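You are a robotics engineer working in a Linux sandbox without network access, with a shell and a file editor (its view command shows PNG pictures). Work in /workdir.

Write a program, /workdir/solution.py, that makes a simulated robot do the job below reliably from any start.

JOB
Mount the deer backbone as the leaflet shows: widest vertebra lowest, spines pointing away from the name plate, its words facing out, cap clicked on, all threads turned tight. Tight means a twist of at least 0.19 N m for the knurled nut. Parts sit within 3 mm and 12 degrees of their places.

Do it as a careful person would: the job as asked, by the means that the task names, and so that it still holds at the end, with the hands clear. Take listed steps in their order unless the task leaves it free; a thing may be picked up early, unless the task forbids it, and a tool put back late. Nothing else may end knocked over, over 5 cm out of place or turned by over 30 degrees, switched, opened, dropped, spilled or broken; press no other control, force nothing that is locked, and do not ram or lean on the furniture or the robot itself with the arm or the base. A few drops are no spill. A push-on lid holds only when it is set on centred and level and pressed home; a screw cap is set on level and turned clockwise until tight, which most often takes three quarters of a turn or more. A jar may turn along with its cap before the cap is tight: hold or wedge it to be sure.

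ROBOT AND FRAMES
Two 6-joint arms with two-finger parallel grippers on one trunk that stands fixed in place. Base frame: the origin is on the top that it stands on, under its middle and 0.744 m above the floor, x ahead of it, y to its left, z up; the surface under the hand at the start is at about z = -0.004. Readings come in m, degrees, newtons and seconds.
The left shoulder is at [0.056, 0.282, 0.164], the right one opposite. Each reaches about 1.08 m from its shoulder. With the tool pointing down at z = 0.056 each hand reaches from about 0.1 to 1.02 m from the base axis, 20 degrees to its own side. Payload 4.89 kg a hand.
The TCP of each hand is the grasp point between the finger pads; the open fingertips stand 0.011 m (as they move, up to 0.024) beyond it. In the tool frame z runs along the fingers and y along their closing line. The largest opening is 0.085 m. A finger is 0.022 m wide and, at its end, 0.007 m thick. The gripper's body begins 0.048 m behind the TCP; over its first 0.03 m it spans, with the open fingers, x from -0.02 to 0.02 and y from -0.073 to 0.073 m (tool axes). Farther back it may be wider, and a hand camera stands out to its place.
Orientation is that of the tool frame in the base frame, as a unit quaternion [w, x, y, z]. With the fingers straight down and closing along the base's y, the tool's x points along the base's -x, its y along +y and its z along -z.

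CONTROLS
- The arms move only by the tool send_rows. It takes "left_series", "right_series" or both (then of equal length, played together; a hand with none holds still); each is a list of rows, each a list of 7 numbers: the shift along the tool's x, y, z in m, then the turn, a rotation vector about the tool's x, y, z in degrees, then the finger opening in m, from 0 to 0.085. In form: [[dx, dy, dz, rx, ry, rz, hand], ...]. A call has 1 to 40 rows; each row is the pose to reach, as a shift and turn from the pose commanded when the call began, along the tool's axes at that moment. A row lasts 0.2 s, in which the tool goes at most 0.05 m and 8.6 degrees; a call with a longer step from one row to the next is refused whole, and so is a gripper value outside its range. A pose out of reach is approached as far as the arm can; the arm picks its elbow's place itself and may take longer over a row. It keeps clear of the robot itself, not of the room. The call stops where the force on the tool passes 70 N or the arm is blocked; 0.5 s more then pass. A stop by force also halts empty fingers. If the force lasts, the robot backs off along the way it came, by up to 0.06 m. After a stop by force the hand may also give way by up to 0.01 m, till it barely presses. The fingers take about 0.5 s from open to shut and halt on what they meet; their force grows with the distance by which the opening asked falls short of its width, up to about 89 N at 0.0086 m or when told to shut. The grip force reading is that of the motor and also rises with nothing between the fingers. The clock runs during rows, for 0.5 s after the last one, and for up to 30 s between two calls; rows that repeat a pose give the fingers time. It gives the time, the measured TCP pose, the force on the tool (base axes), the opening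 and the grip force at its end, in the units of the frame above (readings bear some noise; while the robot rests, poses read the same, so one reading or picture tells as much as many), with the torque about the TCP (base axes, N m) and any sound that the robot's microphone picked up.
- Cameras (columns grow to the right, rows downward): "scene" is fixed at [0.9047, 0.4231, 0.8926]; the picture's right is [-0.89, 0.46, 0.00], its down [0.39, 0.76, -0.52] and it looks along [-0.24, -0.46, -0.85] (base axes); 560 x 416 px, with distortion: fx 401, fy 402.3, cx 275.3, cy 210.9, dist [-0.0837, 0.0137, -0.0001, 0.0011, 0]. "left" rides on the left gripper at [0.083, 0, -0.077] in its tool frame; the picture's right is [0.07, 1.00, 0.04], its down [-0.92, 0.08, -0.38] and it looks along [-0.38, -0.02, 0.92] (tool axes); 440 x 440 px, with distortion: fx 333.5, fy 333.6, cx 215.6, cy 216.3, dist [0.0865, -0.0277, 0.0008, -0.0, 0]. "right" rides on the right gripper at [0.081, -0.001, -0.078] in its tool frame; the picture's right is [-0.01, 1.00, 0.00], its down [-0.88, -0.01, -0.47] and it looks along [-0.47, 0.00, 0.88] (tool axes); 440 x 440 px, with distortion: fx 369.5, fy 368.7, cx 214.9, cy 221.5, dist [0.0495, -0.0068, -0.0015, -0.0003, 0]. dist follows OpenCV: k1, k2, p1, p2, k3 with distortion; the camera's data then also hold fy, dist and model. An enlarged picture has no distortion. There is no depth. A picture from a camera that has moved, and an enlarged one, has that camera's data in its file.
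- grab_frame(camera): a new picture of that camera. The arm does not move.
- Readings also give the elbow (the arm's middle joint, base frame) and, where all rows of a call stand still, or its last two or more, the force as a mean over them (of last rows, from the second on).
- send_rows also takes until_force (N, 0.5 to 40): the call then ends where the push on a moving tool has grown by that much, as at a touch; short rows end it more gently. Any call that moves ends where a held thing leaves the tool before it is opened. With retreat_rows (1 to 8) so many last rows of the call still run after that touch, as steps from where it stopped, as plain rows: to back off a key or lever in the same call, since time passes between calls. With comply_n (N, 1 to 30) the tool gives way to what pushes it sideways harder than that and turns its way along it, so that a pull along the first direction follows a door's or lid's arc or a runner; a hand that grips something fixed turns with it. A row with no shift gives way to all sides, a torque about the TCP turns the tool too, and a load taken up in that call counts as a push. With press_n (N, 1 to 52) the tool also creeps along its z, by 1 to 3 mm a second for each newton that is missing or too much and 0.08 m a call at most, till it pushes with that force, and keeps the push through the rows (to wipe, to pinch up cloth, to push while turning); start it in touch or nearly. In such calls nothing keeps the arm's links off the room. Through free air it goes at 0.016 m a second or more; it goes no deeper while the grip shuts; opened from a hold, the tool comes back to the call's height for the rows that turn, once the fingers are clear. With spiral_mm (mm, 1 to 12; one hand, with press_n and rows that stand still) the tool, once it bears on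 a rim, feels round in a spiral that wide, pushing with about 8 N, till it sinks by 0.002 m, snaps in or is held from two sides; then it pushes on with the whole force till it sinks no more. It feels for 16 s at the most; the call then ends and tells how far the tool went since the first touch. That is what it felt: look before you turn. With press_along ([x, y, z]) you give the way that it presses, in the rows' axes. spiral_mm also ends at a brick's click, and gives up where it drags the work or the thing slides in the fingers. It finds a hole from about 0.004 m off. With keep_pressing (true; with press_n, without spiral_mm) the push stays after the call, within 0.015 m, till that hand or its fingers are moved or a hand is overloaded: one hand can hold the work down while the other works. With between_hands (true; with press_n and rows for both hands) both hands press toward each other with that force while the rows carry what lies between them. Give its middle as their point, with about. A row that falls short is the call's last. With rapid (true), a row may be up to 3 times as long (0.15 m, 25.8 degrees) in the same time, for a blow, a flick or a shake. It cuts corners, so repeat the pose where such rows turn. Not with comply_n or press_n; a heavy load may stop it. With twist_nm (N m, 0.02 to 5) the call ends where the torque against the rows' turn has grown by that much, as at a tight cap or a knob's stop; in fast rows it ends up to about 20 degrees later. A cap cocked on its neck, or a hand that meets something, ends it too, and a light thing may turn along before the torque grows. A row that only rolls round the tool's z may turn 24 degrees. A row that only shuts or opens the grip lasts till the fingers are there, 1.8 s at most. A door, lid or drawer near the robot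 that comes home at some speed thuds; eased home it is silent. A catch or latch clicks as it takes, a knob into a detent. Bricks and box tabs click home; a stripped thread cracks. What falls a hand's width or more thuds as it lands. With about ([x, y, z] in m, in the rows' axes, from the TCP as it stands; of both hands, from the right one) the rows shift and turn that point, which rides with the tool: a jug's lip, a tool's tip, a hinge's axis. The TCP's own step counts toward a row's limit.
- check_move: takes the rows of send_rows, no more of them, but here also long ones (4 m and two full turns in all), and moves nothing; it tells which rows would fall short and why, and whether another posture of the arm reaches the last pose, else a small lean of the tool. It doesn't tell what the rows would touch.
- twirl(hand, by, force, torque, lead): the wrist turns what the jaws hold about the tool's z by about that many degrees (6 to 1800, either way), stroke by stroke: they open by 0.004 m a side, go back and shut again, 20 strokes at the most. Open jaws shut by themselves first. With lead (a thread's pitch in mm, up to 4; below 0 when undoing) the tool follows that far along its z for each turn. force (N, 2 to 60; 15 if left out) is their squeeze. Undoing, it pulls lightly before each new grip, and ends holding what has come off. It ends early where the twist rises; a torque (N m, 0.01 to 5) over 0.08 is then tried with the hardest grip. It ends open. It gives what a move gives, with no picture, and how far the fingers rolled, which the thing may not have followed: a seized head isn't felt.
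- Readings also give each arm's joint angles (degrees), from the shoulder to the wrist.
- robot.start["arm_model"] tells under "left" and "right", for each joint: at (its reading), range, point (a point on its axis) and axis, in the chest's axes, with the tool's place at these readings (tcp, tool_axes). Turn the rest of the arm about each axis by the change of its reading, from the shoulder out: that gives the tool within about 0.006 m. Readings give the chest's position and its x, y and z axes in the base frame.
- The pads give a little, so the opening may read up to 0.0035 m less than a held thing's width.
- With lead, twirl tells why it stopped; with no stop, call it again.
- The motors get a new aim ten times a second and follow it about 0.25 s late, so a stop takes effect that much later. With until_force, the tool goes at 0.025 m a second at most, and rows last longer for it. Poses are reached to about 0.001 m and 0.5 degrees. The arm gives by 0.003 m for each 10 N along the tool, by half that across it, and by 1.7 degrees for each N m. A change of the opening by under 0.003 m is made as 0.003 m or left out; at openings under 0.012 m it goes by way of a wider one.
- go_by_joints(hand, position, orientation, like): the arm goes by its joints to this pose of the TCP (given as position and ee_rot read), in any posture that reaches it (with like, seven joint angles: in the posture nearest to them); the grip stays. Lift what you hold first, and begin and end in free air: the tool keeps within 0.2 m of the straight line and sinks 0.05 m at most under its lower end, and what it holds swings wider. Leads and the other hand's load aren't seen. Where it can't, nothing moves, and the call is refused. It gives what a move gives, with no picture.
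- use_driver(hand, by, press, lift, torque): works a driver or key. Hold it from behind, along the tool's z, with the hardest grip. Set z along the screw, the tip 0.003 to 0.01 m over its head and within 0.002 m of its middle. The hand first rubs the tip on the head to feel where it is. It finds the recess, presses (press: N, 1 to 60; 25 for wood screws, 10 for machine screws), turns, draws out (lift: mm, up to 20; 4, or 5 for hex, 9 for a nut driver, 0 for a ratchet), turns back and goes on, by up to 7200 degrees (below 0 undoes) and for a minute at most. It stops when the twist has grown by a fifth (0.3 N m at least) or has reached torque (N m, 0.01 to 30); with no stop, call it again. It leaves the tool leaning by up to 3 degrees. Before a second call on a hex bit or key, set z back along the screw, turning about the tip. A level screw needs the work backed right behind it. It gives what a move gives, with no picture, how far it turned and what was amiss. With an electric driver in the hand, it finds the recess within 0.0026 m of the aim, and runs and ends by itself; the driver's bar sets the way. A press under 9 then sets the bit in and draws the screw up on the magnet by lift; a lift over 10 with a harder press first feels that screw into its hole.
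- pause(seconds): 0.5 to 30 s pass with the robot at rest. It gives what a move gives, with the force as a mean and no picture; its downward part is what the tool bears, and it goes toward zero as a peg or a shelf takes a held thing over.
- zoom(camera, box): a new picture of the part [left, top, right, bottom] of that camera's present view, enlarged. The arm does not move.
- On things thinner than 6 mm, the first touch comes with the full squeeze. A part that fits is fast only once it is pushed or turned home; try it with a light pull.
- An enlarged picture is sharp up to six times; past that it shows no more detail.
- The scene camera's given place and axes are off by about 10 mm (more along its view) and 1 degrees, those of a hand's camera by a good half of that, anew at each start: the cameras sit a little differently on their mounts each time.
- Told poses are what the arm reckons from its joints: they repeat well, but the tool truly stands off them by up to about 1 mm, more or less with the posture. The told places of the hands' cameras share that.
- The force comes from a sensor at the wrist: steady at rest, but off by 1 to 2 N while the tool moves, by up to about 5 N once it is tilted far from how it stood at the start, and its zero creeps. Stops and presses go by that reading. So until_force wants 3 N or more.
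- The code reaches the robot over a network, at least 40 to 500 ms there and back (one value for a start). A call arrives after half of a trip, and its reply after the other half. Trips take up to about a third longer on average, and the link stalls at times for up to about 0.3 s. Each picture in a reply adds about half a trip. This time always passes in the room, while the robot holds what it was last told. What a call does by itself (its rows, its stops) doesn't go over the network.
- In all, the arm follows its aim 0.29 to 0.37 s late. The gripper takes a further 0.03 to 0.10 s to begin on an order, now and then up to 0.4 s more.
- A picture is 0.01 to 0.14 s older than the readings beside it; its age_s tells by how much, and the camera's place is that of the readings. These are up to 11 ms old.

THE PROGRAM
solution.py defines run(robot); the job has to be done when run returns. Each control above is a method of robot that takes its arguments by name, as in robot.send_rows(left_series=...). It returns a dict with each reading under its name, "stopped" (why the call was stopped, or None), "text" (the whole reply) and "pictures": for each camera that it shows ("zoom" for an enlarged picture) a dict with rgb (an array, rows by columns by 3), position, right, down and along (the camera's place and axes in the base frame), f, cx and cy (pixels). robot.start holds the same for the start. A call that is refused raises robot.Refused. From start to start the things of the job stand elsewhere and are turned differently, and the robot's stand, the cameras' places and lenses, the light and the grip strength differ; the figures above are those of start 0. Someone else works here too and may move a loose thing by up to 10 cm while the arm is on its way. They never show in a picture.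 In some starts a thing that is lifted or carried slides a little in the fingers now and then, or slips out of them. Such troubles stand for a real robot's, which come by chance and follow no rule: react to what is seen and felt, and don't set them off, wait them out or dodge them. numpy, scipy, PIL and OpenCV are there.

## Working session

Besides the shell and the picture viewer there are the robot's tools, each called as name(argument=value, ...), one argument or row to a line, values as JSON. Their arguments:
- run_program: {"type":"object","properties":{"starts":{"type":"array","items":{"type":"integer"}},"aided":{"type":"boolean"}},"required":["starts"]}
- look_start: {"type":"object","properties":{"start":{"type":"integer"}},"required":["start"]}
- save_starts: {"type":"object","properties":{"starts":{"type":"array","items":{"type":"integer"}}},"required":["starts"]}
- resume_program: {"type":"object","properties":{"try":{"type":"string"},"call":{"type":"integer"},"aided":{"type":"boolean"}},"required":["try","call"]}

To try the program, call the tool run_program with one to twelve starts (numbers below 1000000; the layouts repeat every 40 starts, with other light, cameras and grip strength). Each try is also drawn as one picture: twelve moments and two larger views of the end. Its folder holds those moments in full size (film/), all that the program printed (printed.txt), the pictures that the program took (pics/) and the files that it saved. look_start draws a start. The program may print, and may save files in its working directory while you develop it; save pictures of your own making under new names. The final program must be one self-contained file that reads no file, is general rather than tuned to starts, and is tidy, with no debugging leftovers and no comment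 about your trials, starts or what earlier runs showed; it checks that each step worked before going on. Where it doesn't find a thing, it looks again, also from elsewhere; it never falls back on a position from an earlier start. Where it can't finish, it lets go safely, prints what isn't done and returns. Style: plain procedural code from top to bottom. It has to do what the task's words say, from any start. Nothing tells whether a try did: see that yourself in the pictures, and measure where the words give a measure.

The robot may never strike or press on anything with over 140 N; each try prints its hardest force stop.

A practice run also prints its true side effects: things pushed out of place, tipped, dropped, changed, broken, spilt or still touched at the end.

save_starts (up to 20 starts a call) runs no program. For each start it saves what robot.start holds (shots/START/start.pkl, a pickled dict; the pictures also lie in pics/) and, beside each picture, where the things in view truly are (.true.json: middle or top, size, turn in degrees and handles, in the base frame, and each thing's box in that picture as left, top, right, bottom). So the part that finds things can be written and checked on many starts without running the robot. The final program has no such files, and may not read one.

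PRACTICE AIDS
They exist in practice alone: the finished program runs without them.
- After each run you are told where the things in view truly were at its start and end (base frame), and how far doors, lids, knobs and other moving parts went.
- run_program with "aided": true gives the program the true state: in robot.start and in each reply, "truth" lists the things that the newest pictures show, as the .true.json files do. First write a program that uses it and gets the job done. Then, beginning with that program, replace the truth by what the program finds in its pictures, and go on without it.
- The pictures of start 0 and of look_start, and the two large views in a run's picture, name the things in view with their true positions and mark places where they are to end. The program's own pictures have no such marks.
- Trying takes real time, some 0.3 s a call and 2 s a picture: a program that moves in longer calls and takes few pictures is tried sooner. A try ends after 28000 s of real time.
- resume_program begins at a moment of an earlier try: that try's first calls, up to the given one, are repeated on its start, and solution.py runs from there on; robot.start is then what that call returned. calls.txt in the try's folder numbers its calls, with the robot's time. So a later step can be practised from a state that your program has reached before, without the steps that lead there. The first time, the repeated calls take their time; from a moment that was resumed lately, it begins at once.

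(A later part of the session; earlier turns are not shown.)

View /workdir/tmp/m.png

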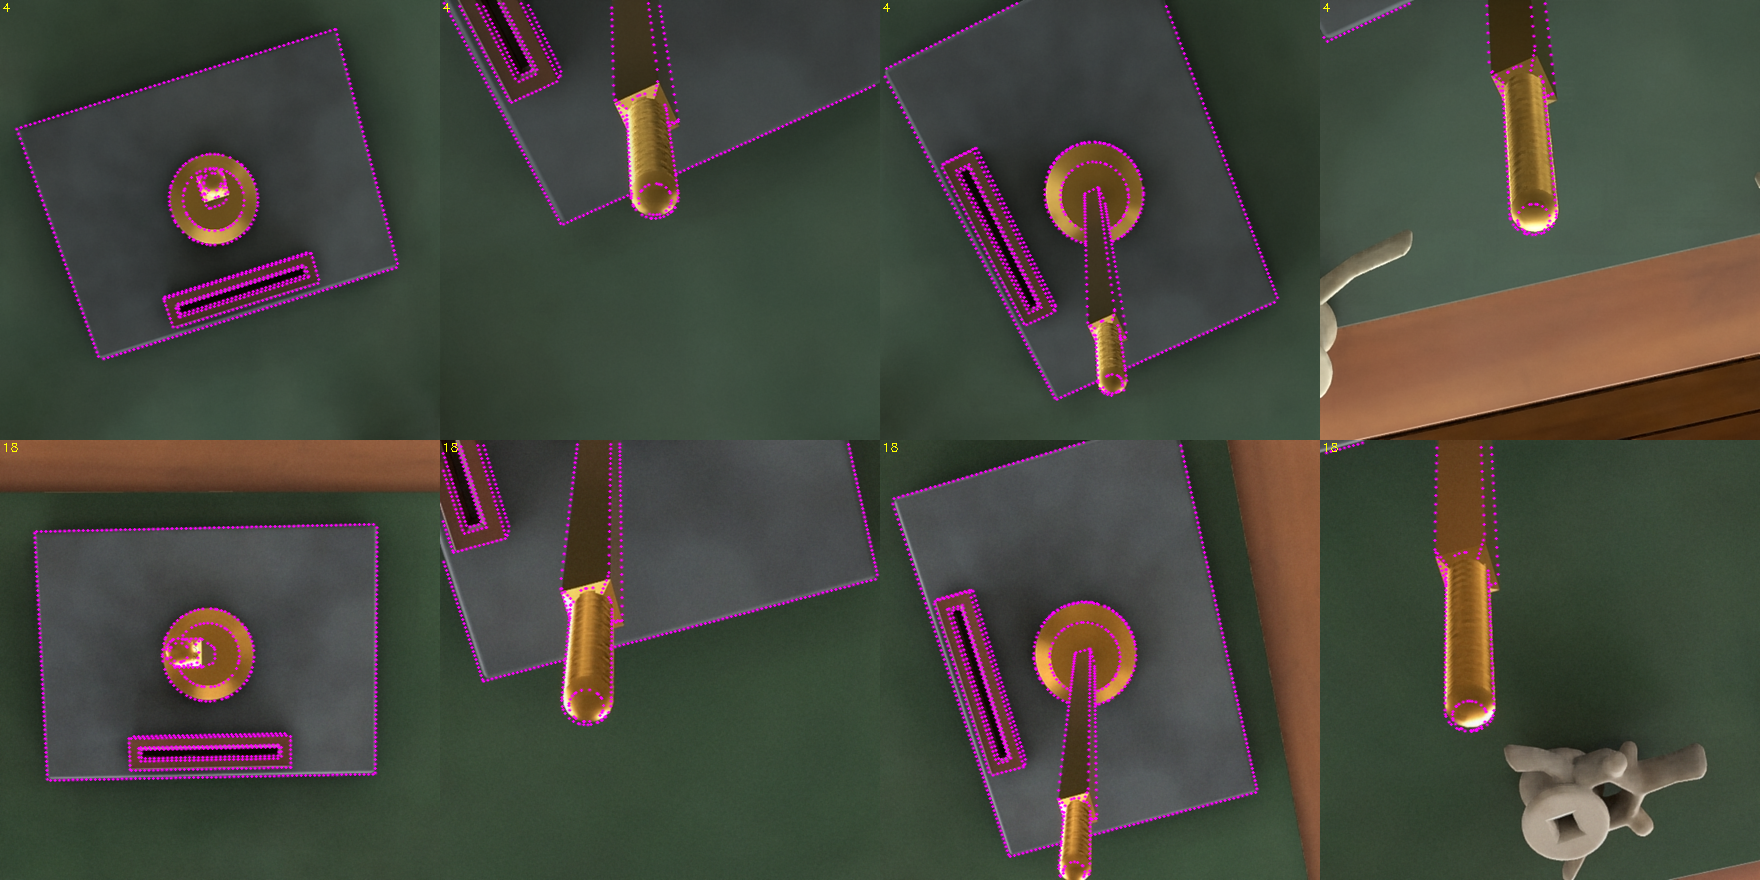

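```bash
cd /workdir && ls -la . src exp tmp | head -120 && wc -l src/*.py
```

```text
.:
total 88
drwxr-xr-x 10 agent agent  4096 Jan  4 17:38 .
drwxr-xr-x 22 root  root   4096 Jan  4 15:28 ..
-rw-r--r--  1 agent agent  2000 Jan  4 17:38 dev.py
-rw-r--r--  1 agent agent   721 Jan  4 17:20 ds.py
drwxr-xr-x  2 agent agent  4096 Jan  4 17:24 exp
-rw-r--r--  1 agent agent  3273 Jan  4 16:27 mock.py
-rw-r--r--  1 agent agent   800 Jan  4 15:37 mont.py
drwxr-xr-x  3 agent agent  4096 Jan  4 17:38 old
drwxr-xr-x  2 agent agent  4096 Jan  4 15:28 pics
drwxr-xr-x 32 agent agent  4096 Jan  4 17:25 runs
drwxr-xr-x 21 agent agent  4096 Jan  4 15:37 shots
-rw-r--r--  1 agent agent 26718 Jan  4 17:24 solution.py
drwxr-xr-x  2 agent agent  4096 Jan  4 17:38 src
drwxr-xr-x  3 agent agent  4096 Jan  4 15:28 start0
drwxr-xr-x  2 agent agent  4096 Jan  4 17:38 tmp

exp:
total 64
drwxr-xr-x  2 agent agent 4096 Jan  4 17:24 .
drwxr-xr-x 10 agent agent 4096 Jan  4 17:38 ..
-rw-r--r--  1 agent agent 2175 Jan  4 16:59 aid.py
-rw-r--r--  1 agent agent 1313 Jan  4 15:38 e1.py
-rw-r--r--  1 agent agent 2308 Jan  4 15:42 e2.py
-rw-r--r--  1 agent agent  784 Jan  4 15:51 e3.py
-rw-r--r--  1 agent agent 3969 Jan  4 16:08 e4.py
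-rw-r--r--  1 agent agent  986 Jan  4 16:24 e5.py
-rw-r--r--  1 agent agent 7585 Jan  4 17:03 e6.py
-rw-r--r--  1 agent agent  816 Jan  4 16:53 e7.py
-rw-r--r--  1 agent agent 1737 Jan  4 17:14 e8.py
-rw-r--r--  1 agent agent 2929 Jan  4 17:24 e9.py
-rw-r--r--  1 agent agent 4097 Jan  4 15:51 lib0.py
-rw-r--r--  1 agent agent  649 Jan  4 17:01 why.py

src:
total 52
drwxr-xr-x  2 agent agent  4096 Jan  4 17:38 .
drwxr-xr-x 10 agent agent  4096 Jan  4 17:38 ..
-rw-r--r--  1 agent agent  2471 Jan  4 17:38 a_base.py
-rw-r--r--  1 agent agent 12803 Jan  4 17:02 b_arm.py
-rw-r--r--  1 agent agent  5275 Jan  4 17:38 c_things.py
-rw-r--r--  1 agent agent  3885 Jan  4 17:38 d_look.py
-rw-r--r--  1 agent agent  9863 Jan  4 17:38 e_fit.py

tmp:
total 62496
drwxr-xr-x  2 agent agent     4096 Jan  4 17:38 .
drwxr-xr-x 10 agent agent     4096 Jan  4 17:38 ..
-rw-r--r--  1 agent agent   282630 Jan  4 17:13 12_over_left0.png
-rw-r--r--  1 agent agent   318862 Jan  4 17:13 12_over_right1.png
-rw-r--r--  1 agent agent   253747 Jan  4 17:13 12_survey_left2.png
-rw-r--r--  1 agent agent   264937 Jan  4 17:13 12_survey_left3.png
-rw-r--r--  1 agent agent   282496 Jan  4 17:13 12_survey_right4.png
-rw-r--r--  1 agent agent   300868 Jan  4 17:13 12_survey_right5.png
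-rw-r--r--  1 agent agent   263352 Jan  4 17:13 1_over_left0.png
-rw-r--r--  1 agent agent   287268 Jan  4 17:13 1_over_right1.png
-rw-r--r--  1 agent agent   234785 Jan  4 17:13 1_survey_left2.png
-rw-r--r--  1 agent agent   230433 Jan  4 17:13 1_survey_left3.png
-rw-r--r--  1 agent agent   280703 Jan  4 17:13 1_survey_right4.png
-rw-r--r--  1 agent agent   289311 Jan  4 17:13 1_survey_right5.png
-rw-r--r--  1 agent agent   275799 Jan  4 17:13 7_over_left0.png
-rw-r--r--  1 agent agent   273116 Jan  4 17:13 7_over_right1.png
-rw-r--r--  1 agent agent   265050 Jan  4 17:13 7_survey_left2.png
-rw-r--r--  1 agent agent   265677 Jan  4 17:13 7_survey_left3.png
-rw-r--r--  1 agent agent   254400 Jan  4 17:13 7_survey_right4.png
-rw-r--r--  1 agent agent   258528 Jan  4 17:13 7_survey_right5.png
-rw-r--r--  1 agent agent  2940650 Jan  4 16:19 a.png
-rw-r--r--  1 agent agent  1793866 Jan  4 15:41 b.png
-rw-r--r--  1 agent agent  2114297 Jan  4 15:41 c.png
-rw-r--r--  1 agent agent     1025 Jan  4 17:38 cal.py
-rw-r--r--  1 agent agent      679 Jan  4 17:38 cal1.pkl
-rw-r--r--  1 agent agent      679 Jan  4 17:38 cal12.pkl
-rw-r--r--  1 agent agent      679 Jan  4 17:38 cal13.pkl
-rw-r--r--  1 agent agent      679 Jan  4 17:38 cal18.pkl
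-rw-r--r--  1 agent agent      679 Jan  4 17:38 cal3.pkl
-rw-r--r--  1 agent agent      679 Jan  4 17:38 cal4.pkl
-rw-r--r--  1 agent agent      679 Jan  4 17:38 cal5.pkl
-rw-r--r--  1 agent agent      679 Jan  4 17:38 cal7.pkl
-rw-r--r--  1 agent agent      679 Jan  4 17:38 cal8.pkl
-rw-r--r--  1 agent agent      780 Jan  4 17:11 dbg.py
-rw-r--r--  1 agent agent 47086628 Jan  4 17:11 log.pkl
-rw-r--r--  1 agent agent  1868189 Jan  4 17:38 m.png
-rw-r--r--  1 agent agent   810904 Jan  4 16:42 o1.png
-rw-r--r--  1 agent agent   781761 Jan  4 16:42 o12.png
-rw-r--r--  1 agent agent   754084 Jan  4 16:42 o14.png
-rw-r--r--  1 agent agent   844703 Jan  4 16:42 o6.png
-rw-r--r--  1 agent agent     1123 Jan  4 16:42 ov.py
-rw-r--r--  1 agent agent     1439 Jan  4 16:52 ov2.py
-rw-r--r--  1 agent agent      952 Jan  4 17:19 tri.py
   95 src/a_base.py
  274 src/b_arm.py
  118 src/c_things.py
   81 src/d_look.py
  164 src/e_fit.py
  732 total
```

```bash
cd /workdir && cat src/a_base.py src/b_arm.py
```

```text
import functools

import cv2
import numpy as np
from numpy.lib.stride_tricks import sliding_window_view
from scipy import ndimage
from scipy.spatial import ConvexHull
from scipy.spatial.transform import Rotation

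HANDS = ('left', 'right')
OTHER = {'left': 'right', 'right': 'left'}
SIDE = {'left': 1.0, 'right': -1.0}
EX, EY, EZ = np.eye(3)
MM = 0.001

# Everything the program has learnt so far: readings, calibration and the places of things.
state = {}


class Trouble(Exception):
    """A step did not work out."""


# ---------------------------------------------------------------- geometry

def frame(rotation=np.eye(3), position=(0, 0, 0)):
    pose = np.eye(4)
    pose[:3, :3], pose[:3, 3] = rotation, position
    return pose


def shift(x=0.0, y=0.0, z=0.0):
    return frame(position=(x, y, z))


def turn(axis, degrees):
    return frame(cv2.Rodrigues(np.asarray(axis, float) * np.radians(degrees))[0])


def inverse(pose):
    return frame(pose[:3, :3].T, -pose[:3, :3].T @ pose[:3, 3])


def carry(pose, points):
    return np.asarray(points) @ pose[:3, :3].T + pose[:3, 3]


def unit(vector):
    return vector / np.maximum(np.linalg.norm(vector, axis=-1, keepdims=True), 1e-12)


def cross(a, b):
    return np.array([a[1] * b[2] - a[2] * b[1], a[2] * b[0] - a[0] * b[2], a[0] * b[1] - a[1] * b[0]])


def wrap(degrees):
    return (degrees + 180) % 360 - 180


def heading(vector):
    return np.degrees(np.arctan2(vector[1], vector[0]))


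def lean(axis):
    """Degrees between a direction and straight up."""
    return np.degrees(np.arccos(np.clip(axis[2], -1, 1)))


def turn_vector(pose):
    return Rotation.from_matrix(pose[:3, :3]).as_rotvec(degrees=True)


def apart(a, b):
    """Distance in m and angle in degrees between two poses."""
    return np.linalg.norm(a[:3, 3] - b[:3, 3]), np.linalg.norm(turn_vector(inverse(a) @ b))


def upright(position, yaw=0.0):
    return shift(*position) @ turn(EZ, yaw)


def hand_down(position, azimuth, tilt=0.0):
    """Fingers down, camera on the side of the azimuth. A positive tilt swings the camera up over the fingers."""
    return upright(position, azimuth) @ turn(EX, 180) @ turn(EY, tilt)


def line(a, b, step):
    a, b = np.array(a, float), np.array(b, float)
    return np.linspace(a, b, max(2, int(np.ceil(np.linalg.norm(b - a) / step)) + 1))


def sheet(corner, along, across, step):
    return np.vstack([line(p, p + across, step) for p in line(corner, np.add(corner, along), step)])


# ---------------------------------------------------------------- the arms' shape

UPPER_ARM, FOREARM, WRIST_LINK, WRIST_OFFSET, TOOL_LENGTH = 0.425, 0.392, 0.1, 0.134, 0.242
LINK_RADII = np.array([0.062, 0.056, 0.056, 0.046, 0.046, 0.046, 0.043])
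ROLL_LIMIT = 171.0
RESTING_PLACE = {'left': (0.32, 0.16, 0.2), 'right': (0.28, 0.08, 0.2)}


def fingertip(gap):
    """How far the fingertips stand beyond the TCP at this opening."""
    return np.sqrt(0.057 ** 2 - (gap / 2 - 0.006) ** 2) - 0.033


def wrist_axes(hand, position, pointing):
    """The arm's outward direction, its pitch axis and the direction of its last link."""
    reach = position - TOOL_LENGTH * pointing - state['shoulder'][hand]
    swing = np.arctan2(reach[1], reach[0]) + SIDE[hand] * np.arcsin(min(1, WRIST_OFFSET / np.hypot(*reach[:2])))
    outward = np.array([np.cos(swing), np.sin(swing), 0])
    pitch = np.array([-outward[1], outward[0], 0])
    return outward, pitch, unit(cross(pointing, pitch))


def wrist_roll(hand, pose):
    link = wrist_axes(hand, pose[:3, 3], pose[:3, 2])[2]
    return np.degrees(np.arctan2(link @ pose[:3, 1], -link @ pose[:3, 0]))


def rolled_pose(hand, position, pointing, roll):
    link = wrist_axes(hand, position, pointing)[2]
    return frame(np.column_stack([-link, cross(link, pointing), pointing]), position) @ turn(EZ, roll)


def arm_links(hand, pose, strict=True):
    """The ends of the arm's links at this tool pose; None where the posture is out of reach or awkward."""
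    position, pointing = pose[:3, 3], pose[:3, 2]
    outward, pitch, link = wrist_axes(hand, position, pointing)
    base, inward = state['shoulder'][hand], -SIDE[hand] * pitch
    wrist = position - TOOL_LENGTH * pointing
    knuckle = wrist - WRIST_LINK * link
    out, up = (knuckle - base) @ outward, knuckle[2] - base[2]
    span = np.hypot(out, up)
    rise = np.arctan2(up, out) + np.arccos(min(1, (UPPER_ARM ** 2 + span ** 2 - FOREARM ** 2) / (2 * UPPER_ARM * span)))
    elbow = base + UPPER_ARM * (np.cos(rise) * outward + np.sin(rise) * EZ)
    forearm_end = knuckle - WRIST_OFFSET * inward
    fore = forearm_end - elbow
    bend = wrap(heading((link @ outward, link[2])) - heading((fore @ outward, fore[2])))
    if strict and (not 0.17 < span < 0.8 or abs(pointing @ pitch) > 0.93 or not -125 < bend < 165
                   or (wrist - base) @ outward < 0.2 or abs(wrist_roll(hand, pose)) > ROLL_LIMIT):
        return None
    return np.array([[base, base + 0.14 * inward], [base + 0.138 * inward, elbow + 0.138 * inward],
                     [elbow, elbow + 0.14 * inward], [elbow, forearm_end], [forearm_end, knuckle],
                     [knuckle - 0.02 * link, wrist], [wrist - 0.02 * pointing, position - 0.125 * pointing]])


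def hand_boxes(gap):
    """The gripper as boxes in the tool frame: low corner and high corner."""
    tip, half = fingertip(gap), gap / 2
    finger = np.array([[[-0.011, half, tip - 0.02], [0.011, half + 0.0075, tip]],
                       [[-0.011, half, tip - 0.04], [0.011, half + 0.015, tip - 0.018]],
                       [[-0.02, half, tip - 0.07], [0.02, half + 0.034, tip - 0.035]],
                       [[-0.02, half, -0.085], [0.02, max(0.066, half + 0.032), tip - 0.055]]])
    mirrored = finger.copy()
    mirrored[:, :, 1] = -finger[:, ::-1, 1]
    body = [[[-0.02, -0.04, -0.09], [0.02, 0.04, -0.048]], [[-0.062, -0.03, -0.135], [0.04, 0.03, -0.078]],
            [[0.04, -0.02, -0.125], [0.112, 0.02, -0.066]]]
    return np.concatenate([finger, mirrored, body])


def box_corners(boxes):
    return np.array([[box[i, 0], box[j, 1], box[k, 2]] for box in boxes for i in (0, 1) for j in (0, 1) for k in (0, 1)])


def box_distance(points, boxes):
    outside = np.maximum(np.maximum(boxes[:, None, 0] - points, points - boxes[:, None, 1]), 0)
    return np.sqrt((outside ** 2).sum(-1))


def link_distance(points, links):
    start, along = links[:, None, 0], links[:, None, 1] - links[:, None, 0]
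    share = np.clip(((points - start) * along).sum(-1) / (along ** 2).sum(-1), 0, 1)
    return np.sqrt(((points - start - share[..., None] * along) ** 2).sum(-1))


def obstacles(hand, ignore=()):
    """Points, each with a radius, that this arm has to keep off: the things and the rest of the robot."""
    clouds = [np.c_[points, np.zeros(len(points))] for name, points in state['clouds'].items() if name not in ignore]
    other = OTHER[hand]
    pose = tool(other)
    for (a, b), radius in zip(arm_links(other, pose, strict=False), LINK_RADII):
        points = line(a, b, 0.03)
        clouds.append(np.c_[points, np.full(len(points), radius + 0.005)])
    points = carry(pose, box_corners(hand_boxes(state['gap'][other])))
    clouds.append(np.c_[points, np.full(len(points), 0.012)])
    return np.vstack(clouds)


def brush(hand, pose):
    """How far the upper arm reaches into the leaflet's place, which may lie right before a shoulder."""
    if 'leaflet' not in state['clouds']:
        return 0.0
    return max(0.0, 0.065 - link_distance(state['clouds']['leaflet'], arm_links(hand, pose, strict=False)[:2]).min())


def clearance(hand, pose, gap, cloud, load=None):
    """Free room round the fingers at this pose. The bulkier parts of the robot count as nearer than they are."""
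    links = arm_links(hand, pose)
    if links is None:
        return -1.0
    points, radii = cloud[:, :3], cloud[:, 3]
    room = (link_distance(points, links[2:]) - LINK_RADII[2:, None] - radii).min() - 0.008
    boxes = hand_boxes(gap)
    margins = np.array([0, 0, 0.002, 0.004] * 2 + [0.004] * 3)
    corners = carry(pose, box_corners(boxes[margins > 0]))
    own = np.concatenate([links[:4], [[links[0, 0], links[0, 0] - 0.16 * EZ]]])
    room = min(room, (link_distance(np.vstack([corners, pose[:3, 3]]), own) - np.r_[LINK_RADII[:4], 0.08][:, None]).min() - 0.01,
               corners[:, 2].min() - state['board_z'] - 0.005, (links[3:, :, 2].T - LINK_RADII[3:]).min() - state['board_z'] - 0.02)
    if load is not None:
        boxes, margins = np.concatenate([boxes, [load]]), np.r_[margins, 0]
    local = carry(inverse(pose), points)
    near = np.abs(local).max(1) < 0.22
    if near.any():
        room = min(room, (box_distance(local[near], boxes) - margins[:, None] - radii[near]).min())
    return room


# ---------------------------------------------------------------- moving

def call(name, **arguments):
    try:
        reply = getattr(state['robot'], name)(**arguments)
    except state['robot'].Refused as refusal:
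        raise Trouble(f'the robot refused a call: {refusal}')
    state['read'].update({key: value for key, value in reply.items() if key.startswith(HANDS)})
    return reply


def tool(hand):
    w, x, y, z = state['read'][hand + '_ee_rot']
    return frame(Rotation.from_quat([x, y, z, w]).as_matrix(), state['read'][hand + '_position'])


def force(hand):
    return np.array(state['read'][hand + '_wrist_force'])


def between(hand, a, b, step=0.045, angle=7.5):
    """Poses from a to b: straight in position, and with the wrist never rolled past its limit."""
    rolls = wrist_roll(hand, a), wrist_roll(hand, b)
    count = int(np.ceil(max(apart(a, b)[0] / step, apart(a, b)[1] / angle, 1)))
    for _ in range(6):
        poses = [rolled_pose(hand, a[:3, 3] * (1 - s) + b[:3, 3] * s, unit(a[:3, 2] * (1 - s) + b[:3, 2] * s),
                             rolls[0] * (1 - s) + rolls[1] * s) for s in np.arange(count + 1) / count]
        cosine = min((np.sum(p[:3, :3] * q[:3, :3]) - 1) / 2 for p, q in zip(poses, poses[1:]))
        sharpest = np.degrees(np.arccos(np.clip(cosine, -1, 1)))
        if sharpest < angle + 0.8:
            return poses[1:]
        count = min(int(np.ceil(count * sharpest / angle)), 120)
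    return None


def play(hand, poses, **options):
    """Send the tool through these poses, one row each. Ends at the first stop."""
    while True:
        back = inverse(state['aim'][hand])
        rows = []
        for pose in poses[:40]:
            rotation = turn_vector(back @ pose)
            if rows and np.linalg.norm(rotation) > 165:
                break
            rows.append([*map(float, (back @ pose)[:3, 3]), *map(float, rotation), float(state['gap'][hand])])
        reply = call('send_rows', **{hand + '_series': rows}, **options)
        miss = inverse(poses[len(rows) - 1]) @ tool(hand)
        halfway = shift(*miss[:3, 3] / 2) @ turn(turn_vector(miss), 0.5)
        state['aim'][hand] = tool(hand) if reply['stopped'] else poses[len(rows) - 1] @ halfway
        poses = poses[len(rows):]
        if reply['stopped'] or not poses:
            return reply


def slide(hand, goal, step=0.045, **options):
    """Move straight to the goal, without a search for a free way."""
    poses = between(hand, state['aim'][hand], goal, step)
    if poses is None:
        raise Trouble('the wrist cannot follow a straight move')
    return play(hand, poses, **options)


def home(hand):
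    return rolled_pose(hand, state['shoulder'][hand] + RESTING_PLACE[hand], -EZ, 0)


def find_way(hand, start, goal, ignore=()):
    """Poses that lead from start to goal clear of everything known; None if there are none."""
    cloud, load = obstacles(hand, ignore), state['load'][hand]
    gap = max(state['gap'][hand], min(0.085, state['read'][hand + '_finger_gap']))
    ends = [clearance(hand, pose, gap, cloud, load) for pose in (start, goal)]
    top = state['board_z'] + 0.33

    def raised(pose, z, level=False):
        position = np.r_[pose[:2, 3], max(z, pose[2, 3])]
        return rolled_pose(hand, position, -EZ if level else pose[:3, 2], wrist_roll(hand, pose))

    def free(pose):
        need = min(0.02, *(room - 0.002 + 0.1 * np.linalg.norm(pose[:2, 3] - end[:2, 3])
                           for room, end in zip(ends, (start, goal))))
        return clearance(hand, pose, gap, cloud, load) >= max(need, -0.02)

    low = max(start[2, 3], goal[2, 3])
    middle_roll = (wrist_roll(hand, start) + wrist_roll(hand, goal)) / 2
    detour = rolled_pose(hand, home(hand)[:3, 3] + [0.08, -0.2 * SIDE[hand], 0.04], -EZ, middle_roll)
    routes = [[], [raised(start, low)], [raised(goal, low)], [raised(start, top), raised(goal, top)],
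              [raised(start, top + 0.08), raised(goal, top + 0.08)],
              [raised(start, top, True), raised(goal, top, True)],
              [raised(start, top + 0.05), detour, raised(goal, top + 0.05)], [detour]]
    for route in routes:
        stations = [start] + route + [goal]
        legs = [between(hand, a, b) for a, b in zip(stations, stations[1:]) if b is goal or np.abs(a - b).max() > 1e-4]
        if all(leg is not None for leg in legs):
            poses = [pose for leg in legs for pose in leg]
            checks = [pose for a, b in zip(stations, stations[1:]) for pose in between(hand, a, b, 0.022, 11) or []]
            if all(free(pose) for pose in checks):
                return poses
    return None


def follow(hand, way):
    """Move along a free way and come to rest at its end."""
    reply = play(hand, way + way[-1:])
    if reply['stopped']:
        raise Trouble(reply['stopped'])
    if apart(tool(hand), way[-1])[0] > 0.01:
        state['aim'][hand] = tool(hand)
        raise Trouble('the arm fell short of its goal')


def travel(hand, goal, ignore=()):
    way = find_way(hand, state['aim'][hand], goal, ignore)
    if way is None:
        raise Trouble('no free way for the arm')
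    follow(hand, way)


def set_gap(hand, gap):
    state['gap'][hand] = float(np.clip(gap, 0, 0.085))
    return play(hand, [state['aim'][hand]])


def park(hand):
    if apart(tool(hand), home(hand))[0] > 0.03:
        roll = np.clip(wrist_roll(hand, tool(hand)), -100, 100)
        travel(hand, home(hand) @ turn(EZ, roll))


def wake_up(robot):
    start = robot.start
    state.clear()
    state.update(robot=robot, read={key: value for key, value in start.items() if key.startswith(HANDS)},
                 clouds={}, board_z=0.005, scale=1.0, load=dict.fromkeys(HANDS))
    state['shoulder'] = {hand: np.add(start['chest position'], start['arm_model'][hand]['point'][0]) for hand in HANDS}
    state['aim'] = {hand: tool(hand) for hand in HANDS}
    state['gap'] = {hand: min(0.085, start[hand + '_finger_gap']) for hand in HANDS}
    state['lens'], state['mount'], state['correction'] = {}, {}, {}
    for hand in HANDS:
        picture = start.get('pictures', {}).get(hand) or call('grab_frame', camera=hand)['pictures'][hand]
        state['lens'][hand] = picture
        state['mount'][hand] = inverse(tool(hand)) @ told_camera(picture)
        state['correction'][hand] = np.eye(4)


def told_camera(picture):
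    axes = np.column_stack([picture['right'], picture['down'], picture['along']])
    return frame(Rotation.from_matrix(axes).as_matrix(), picture['position'])
```

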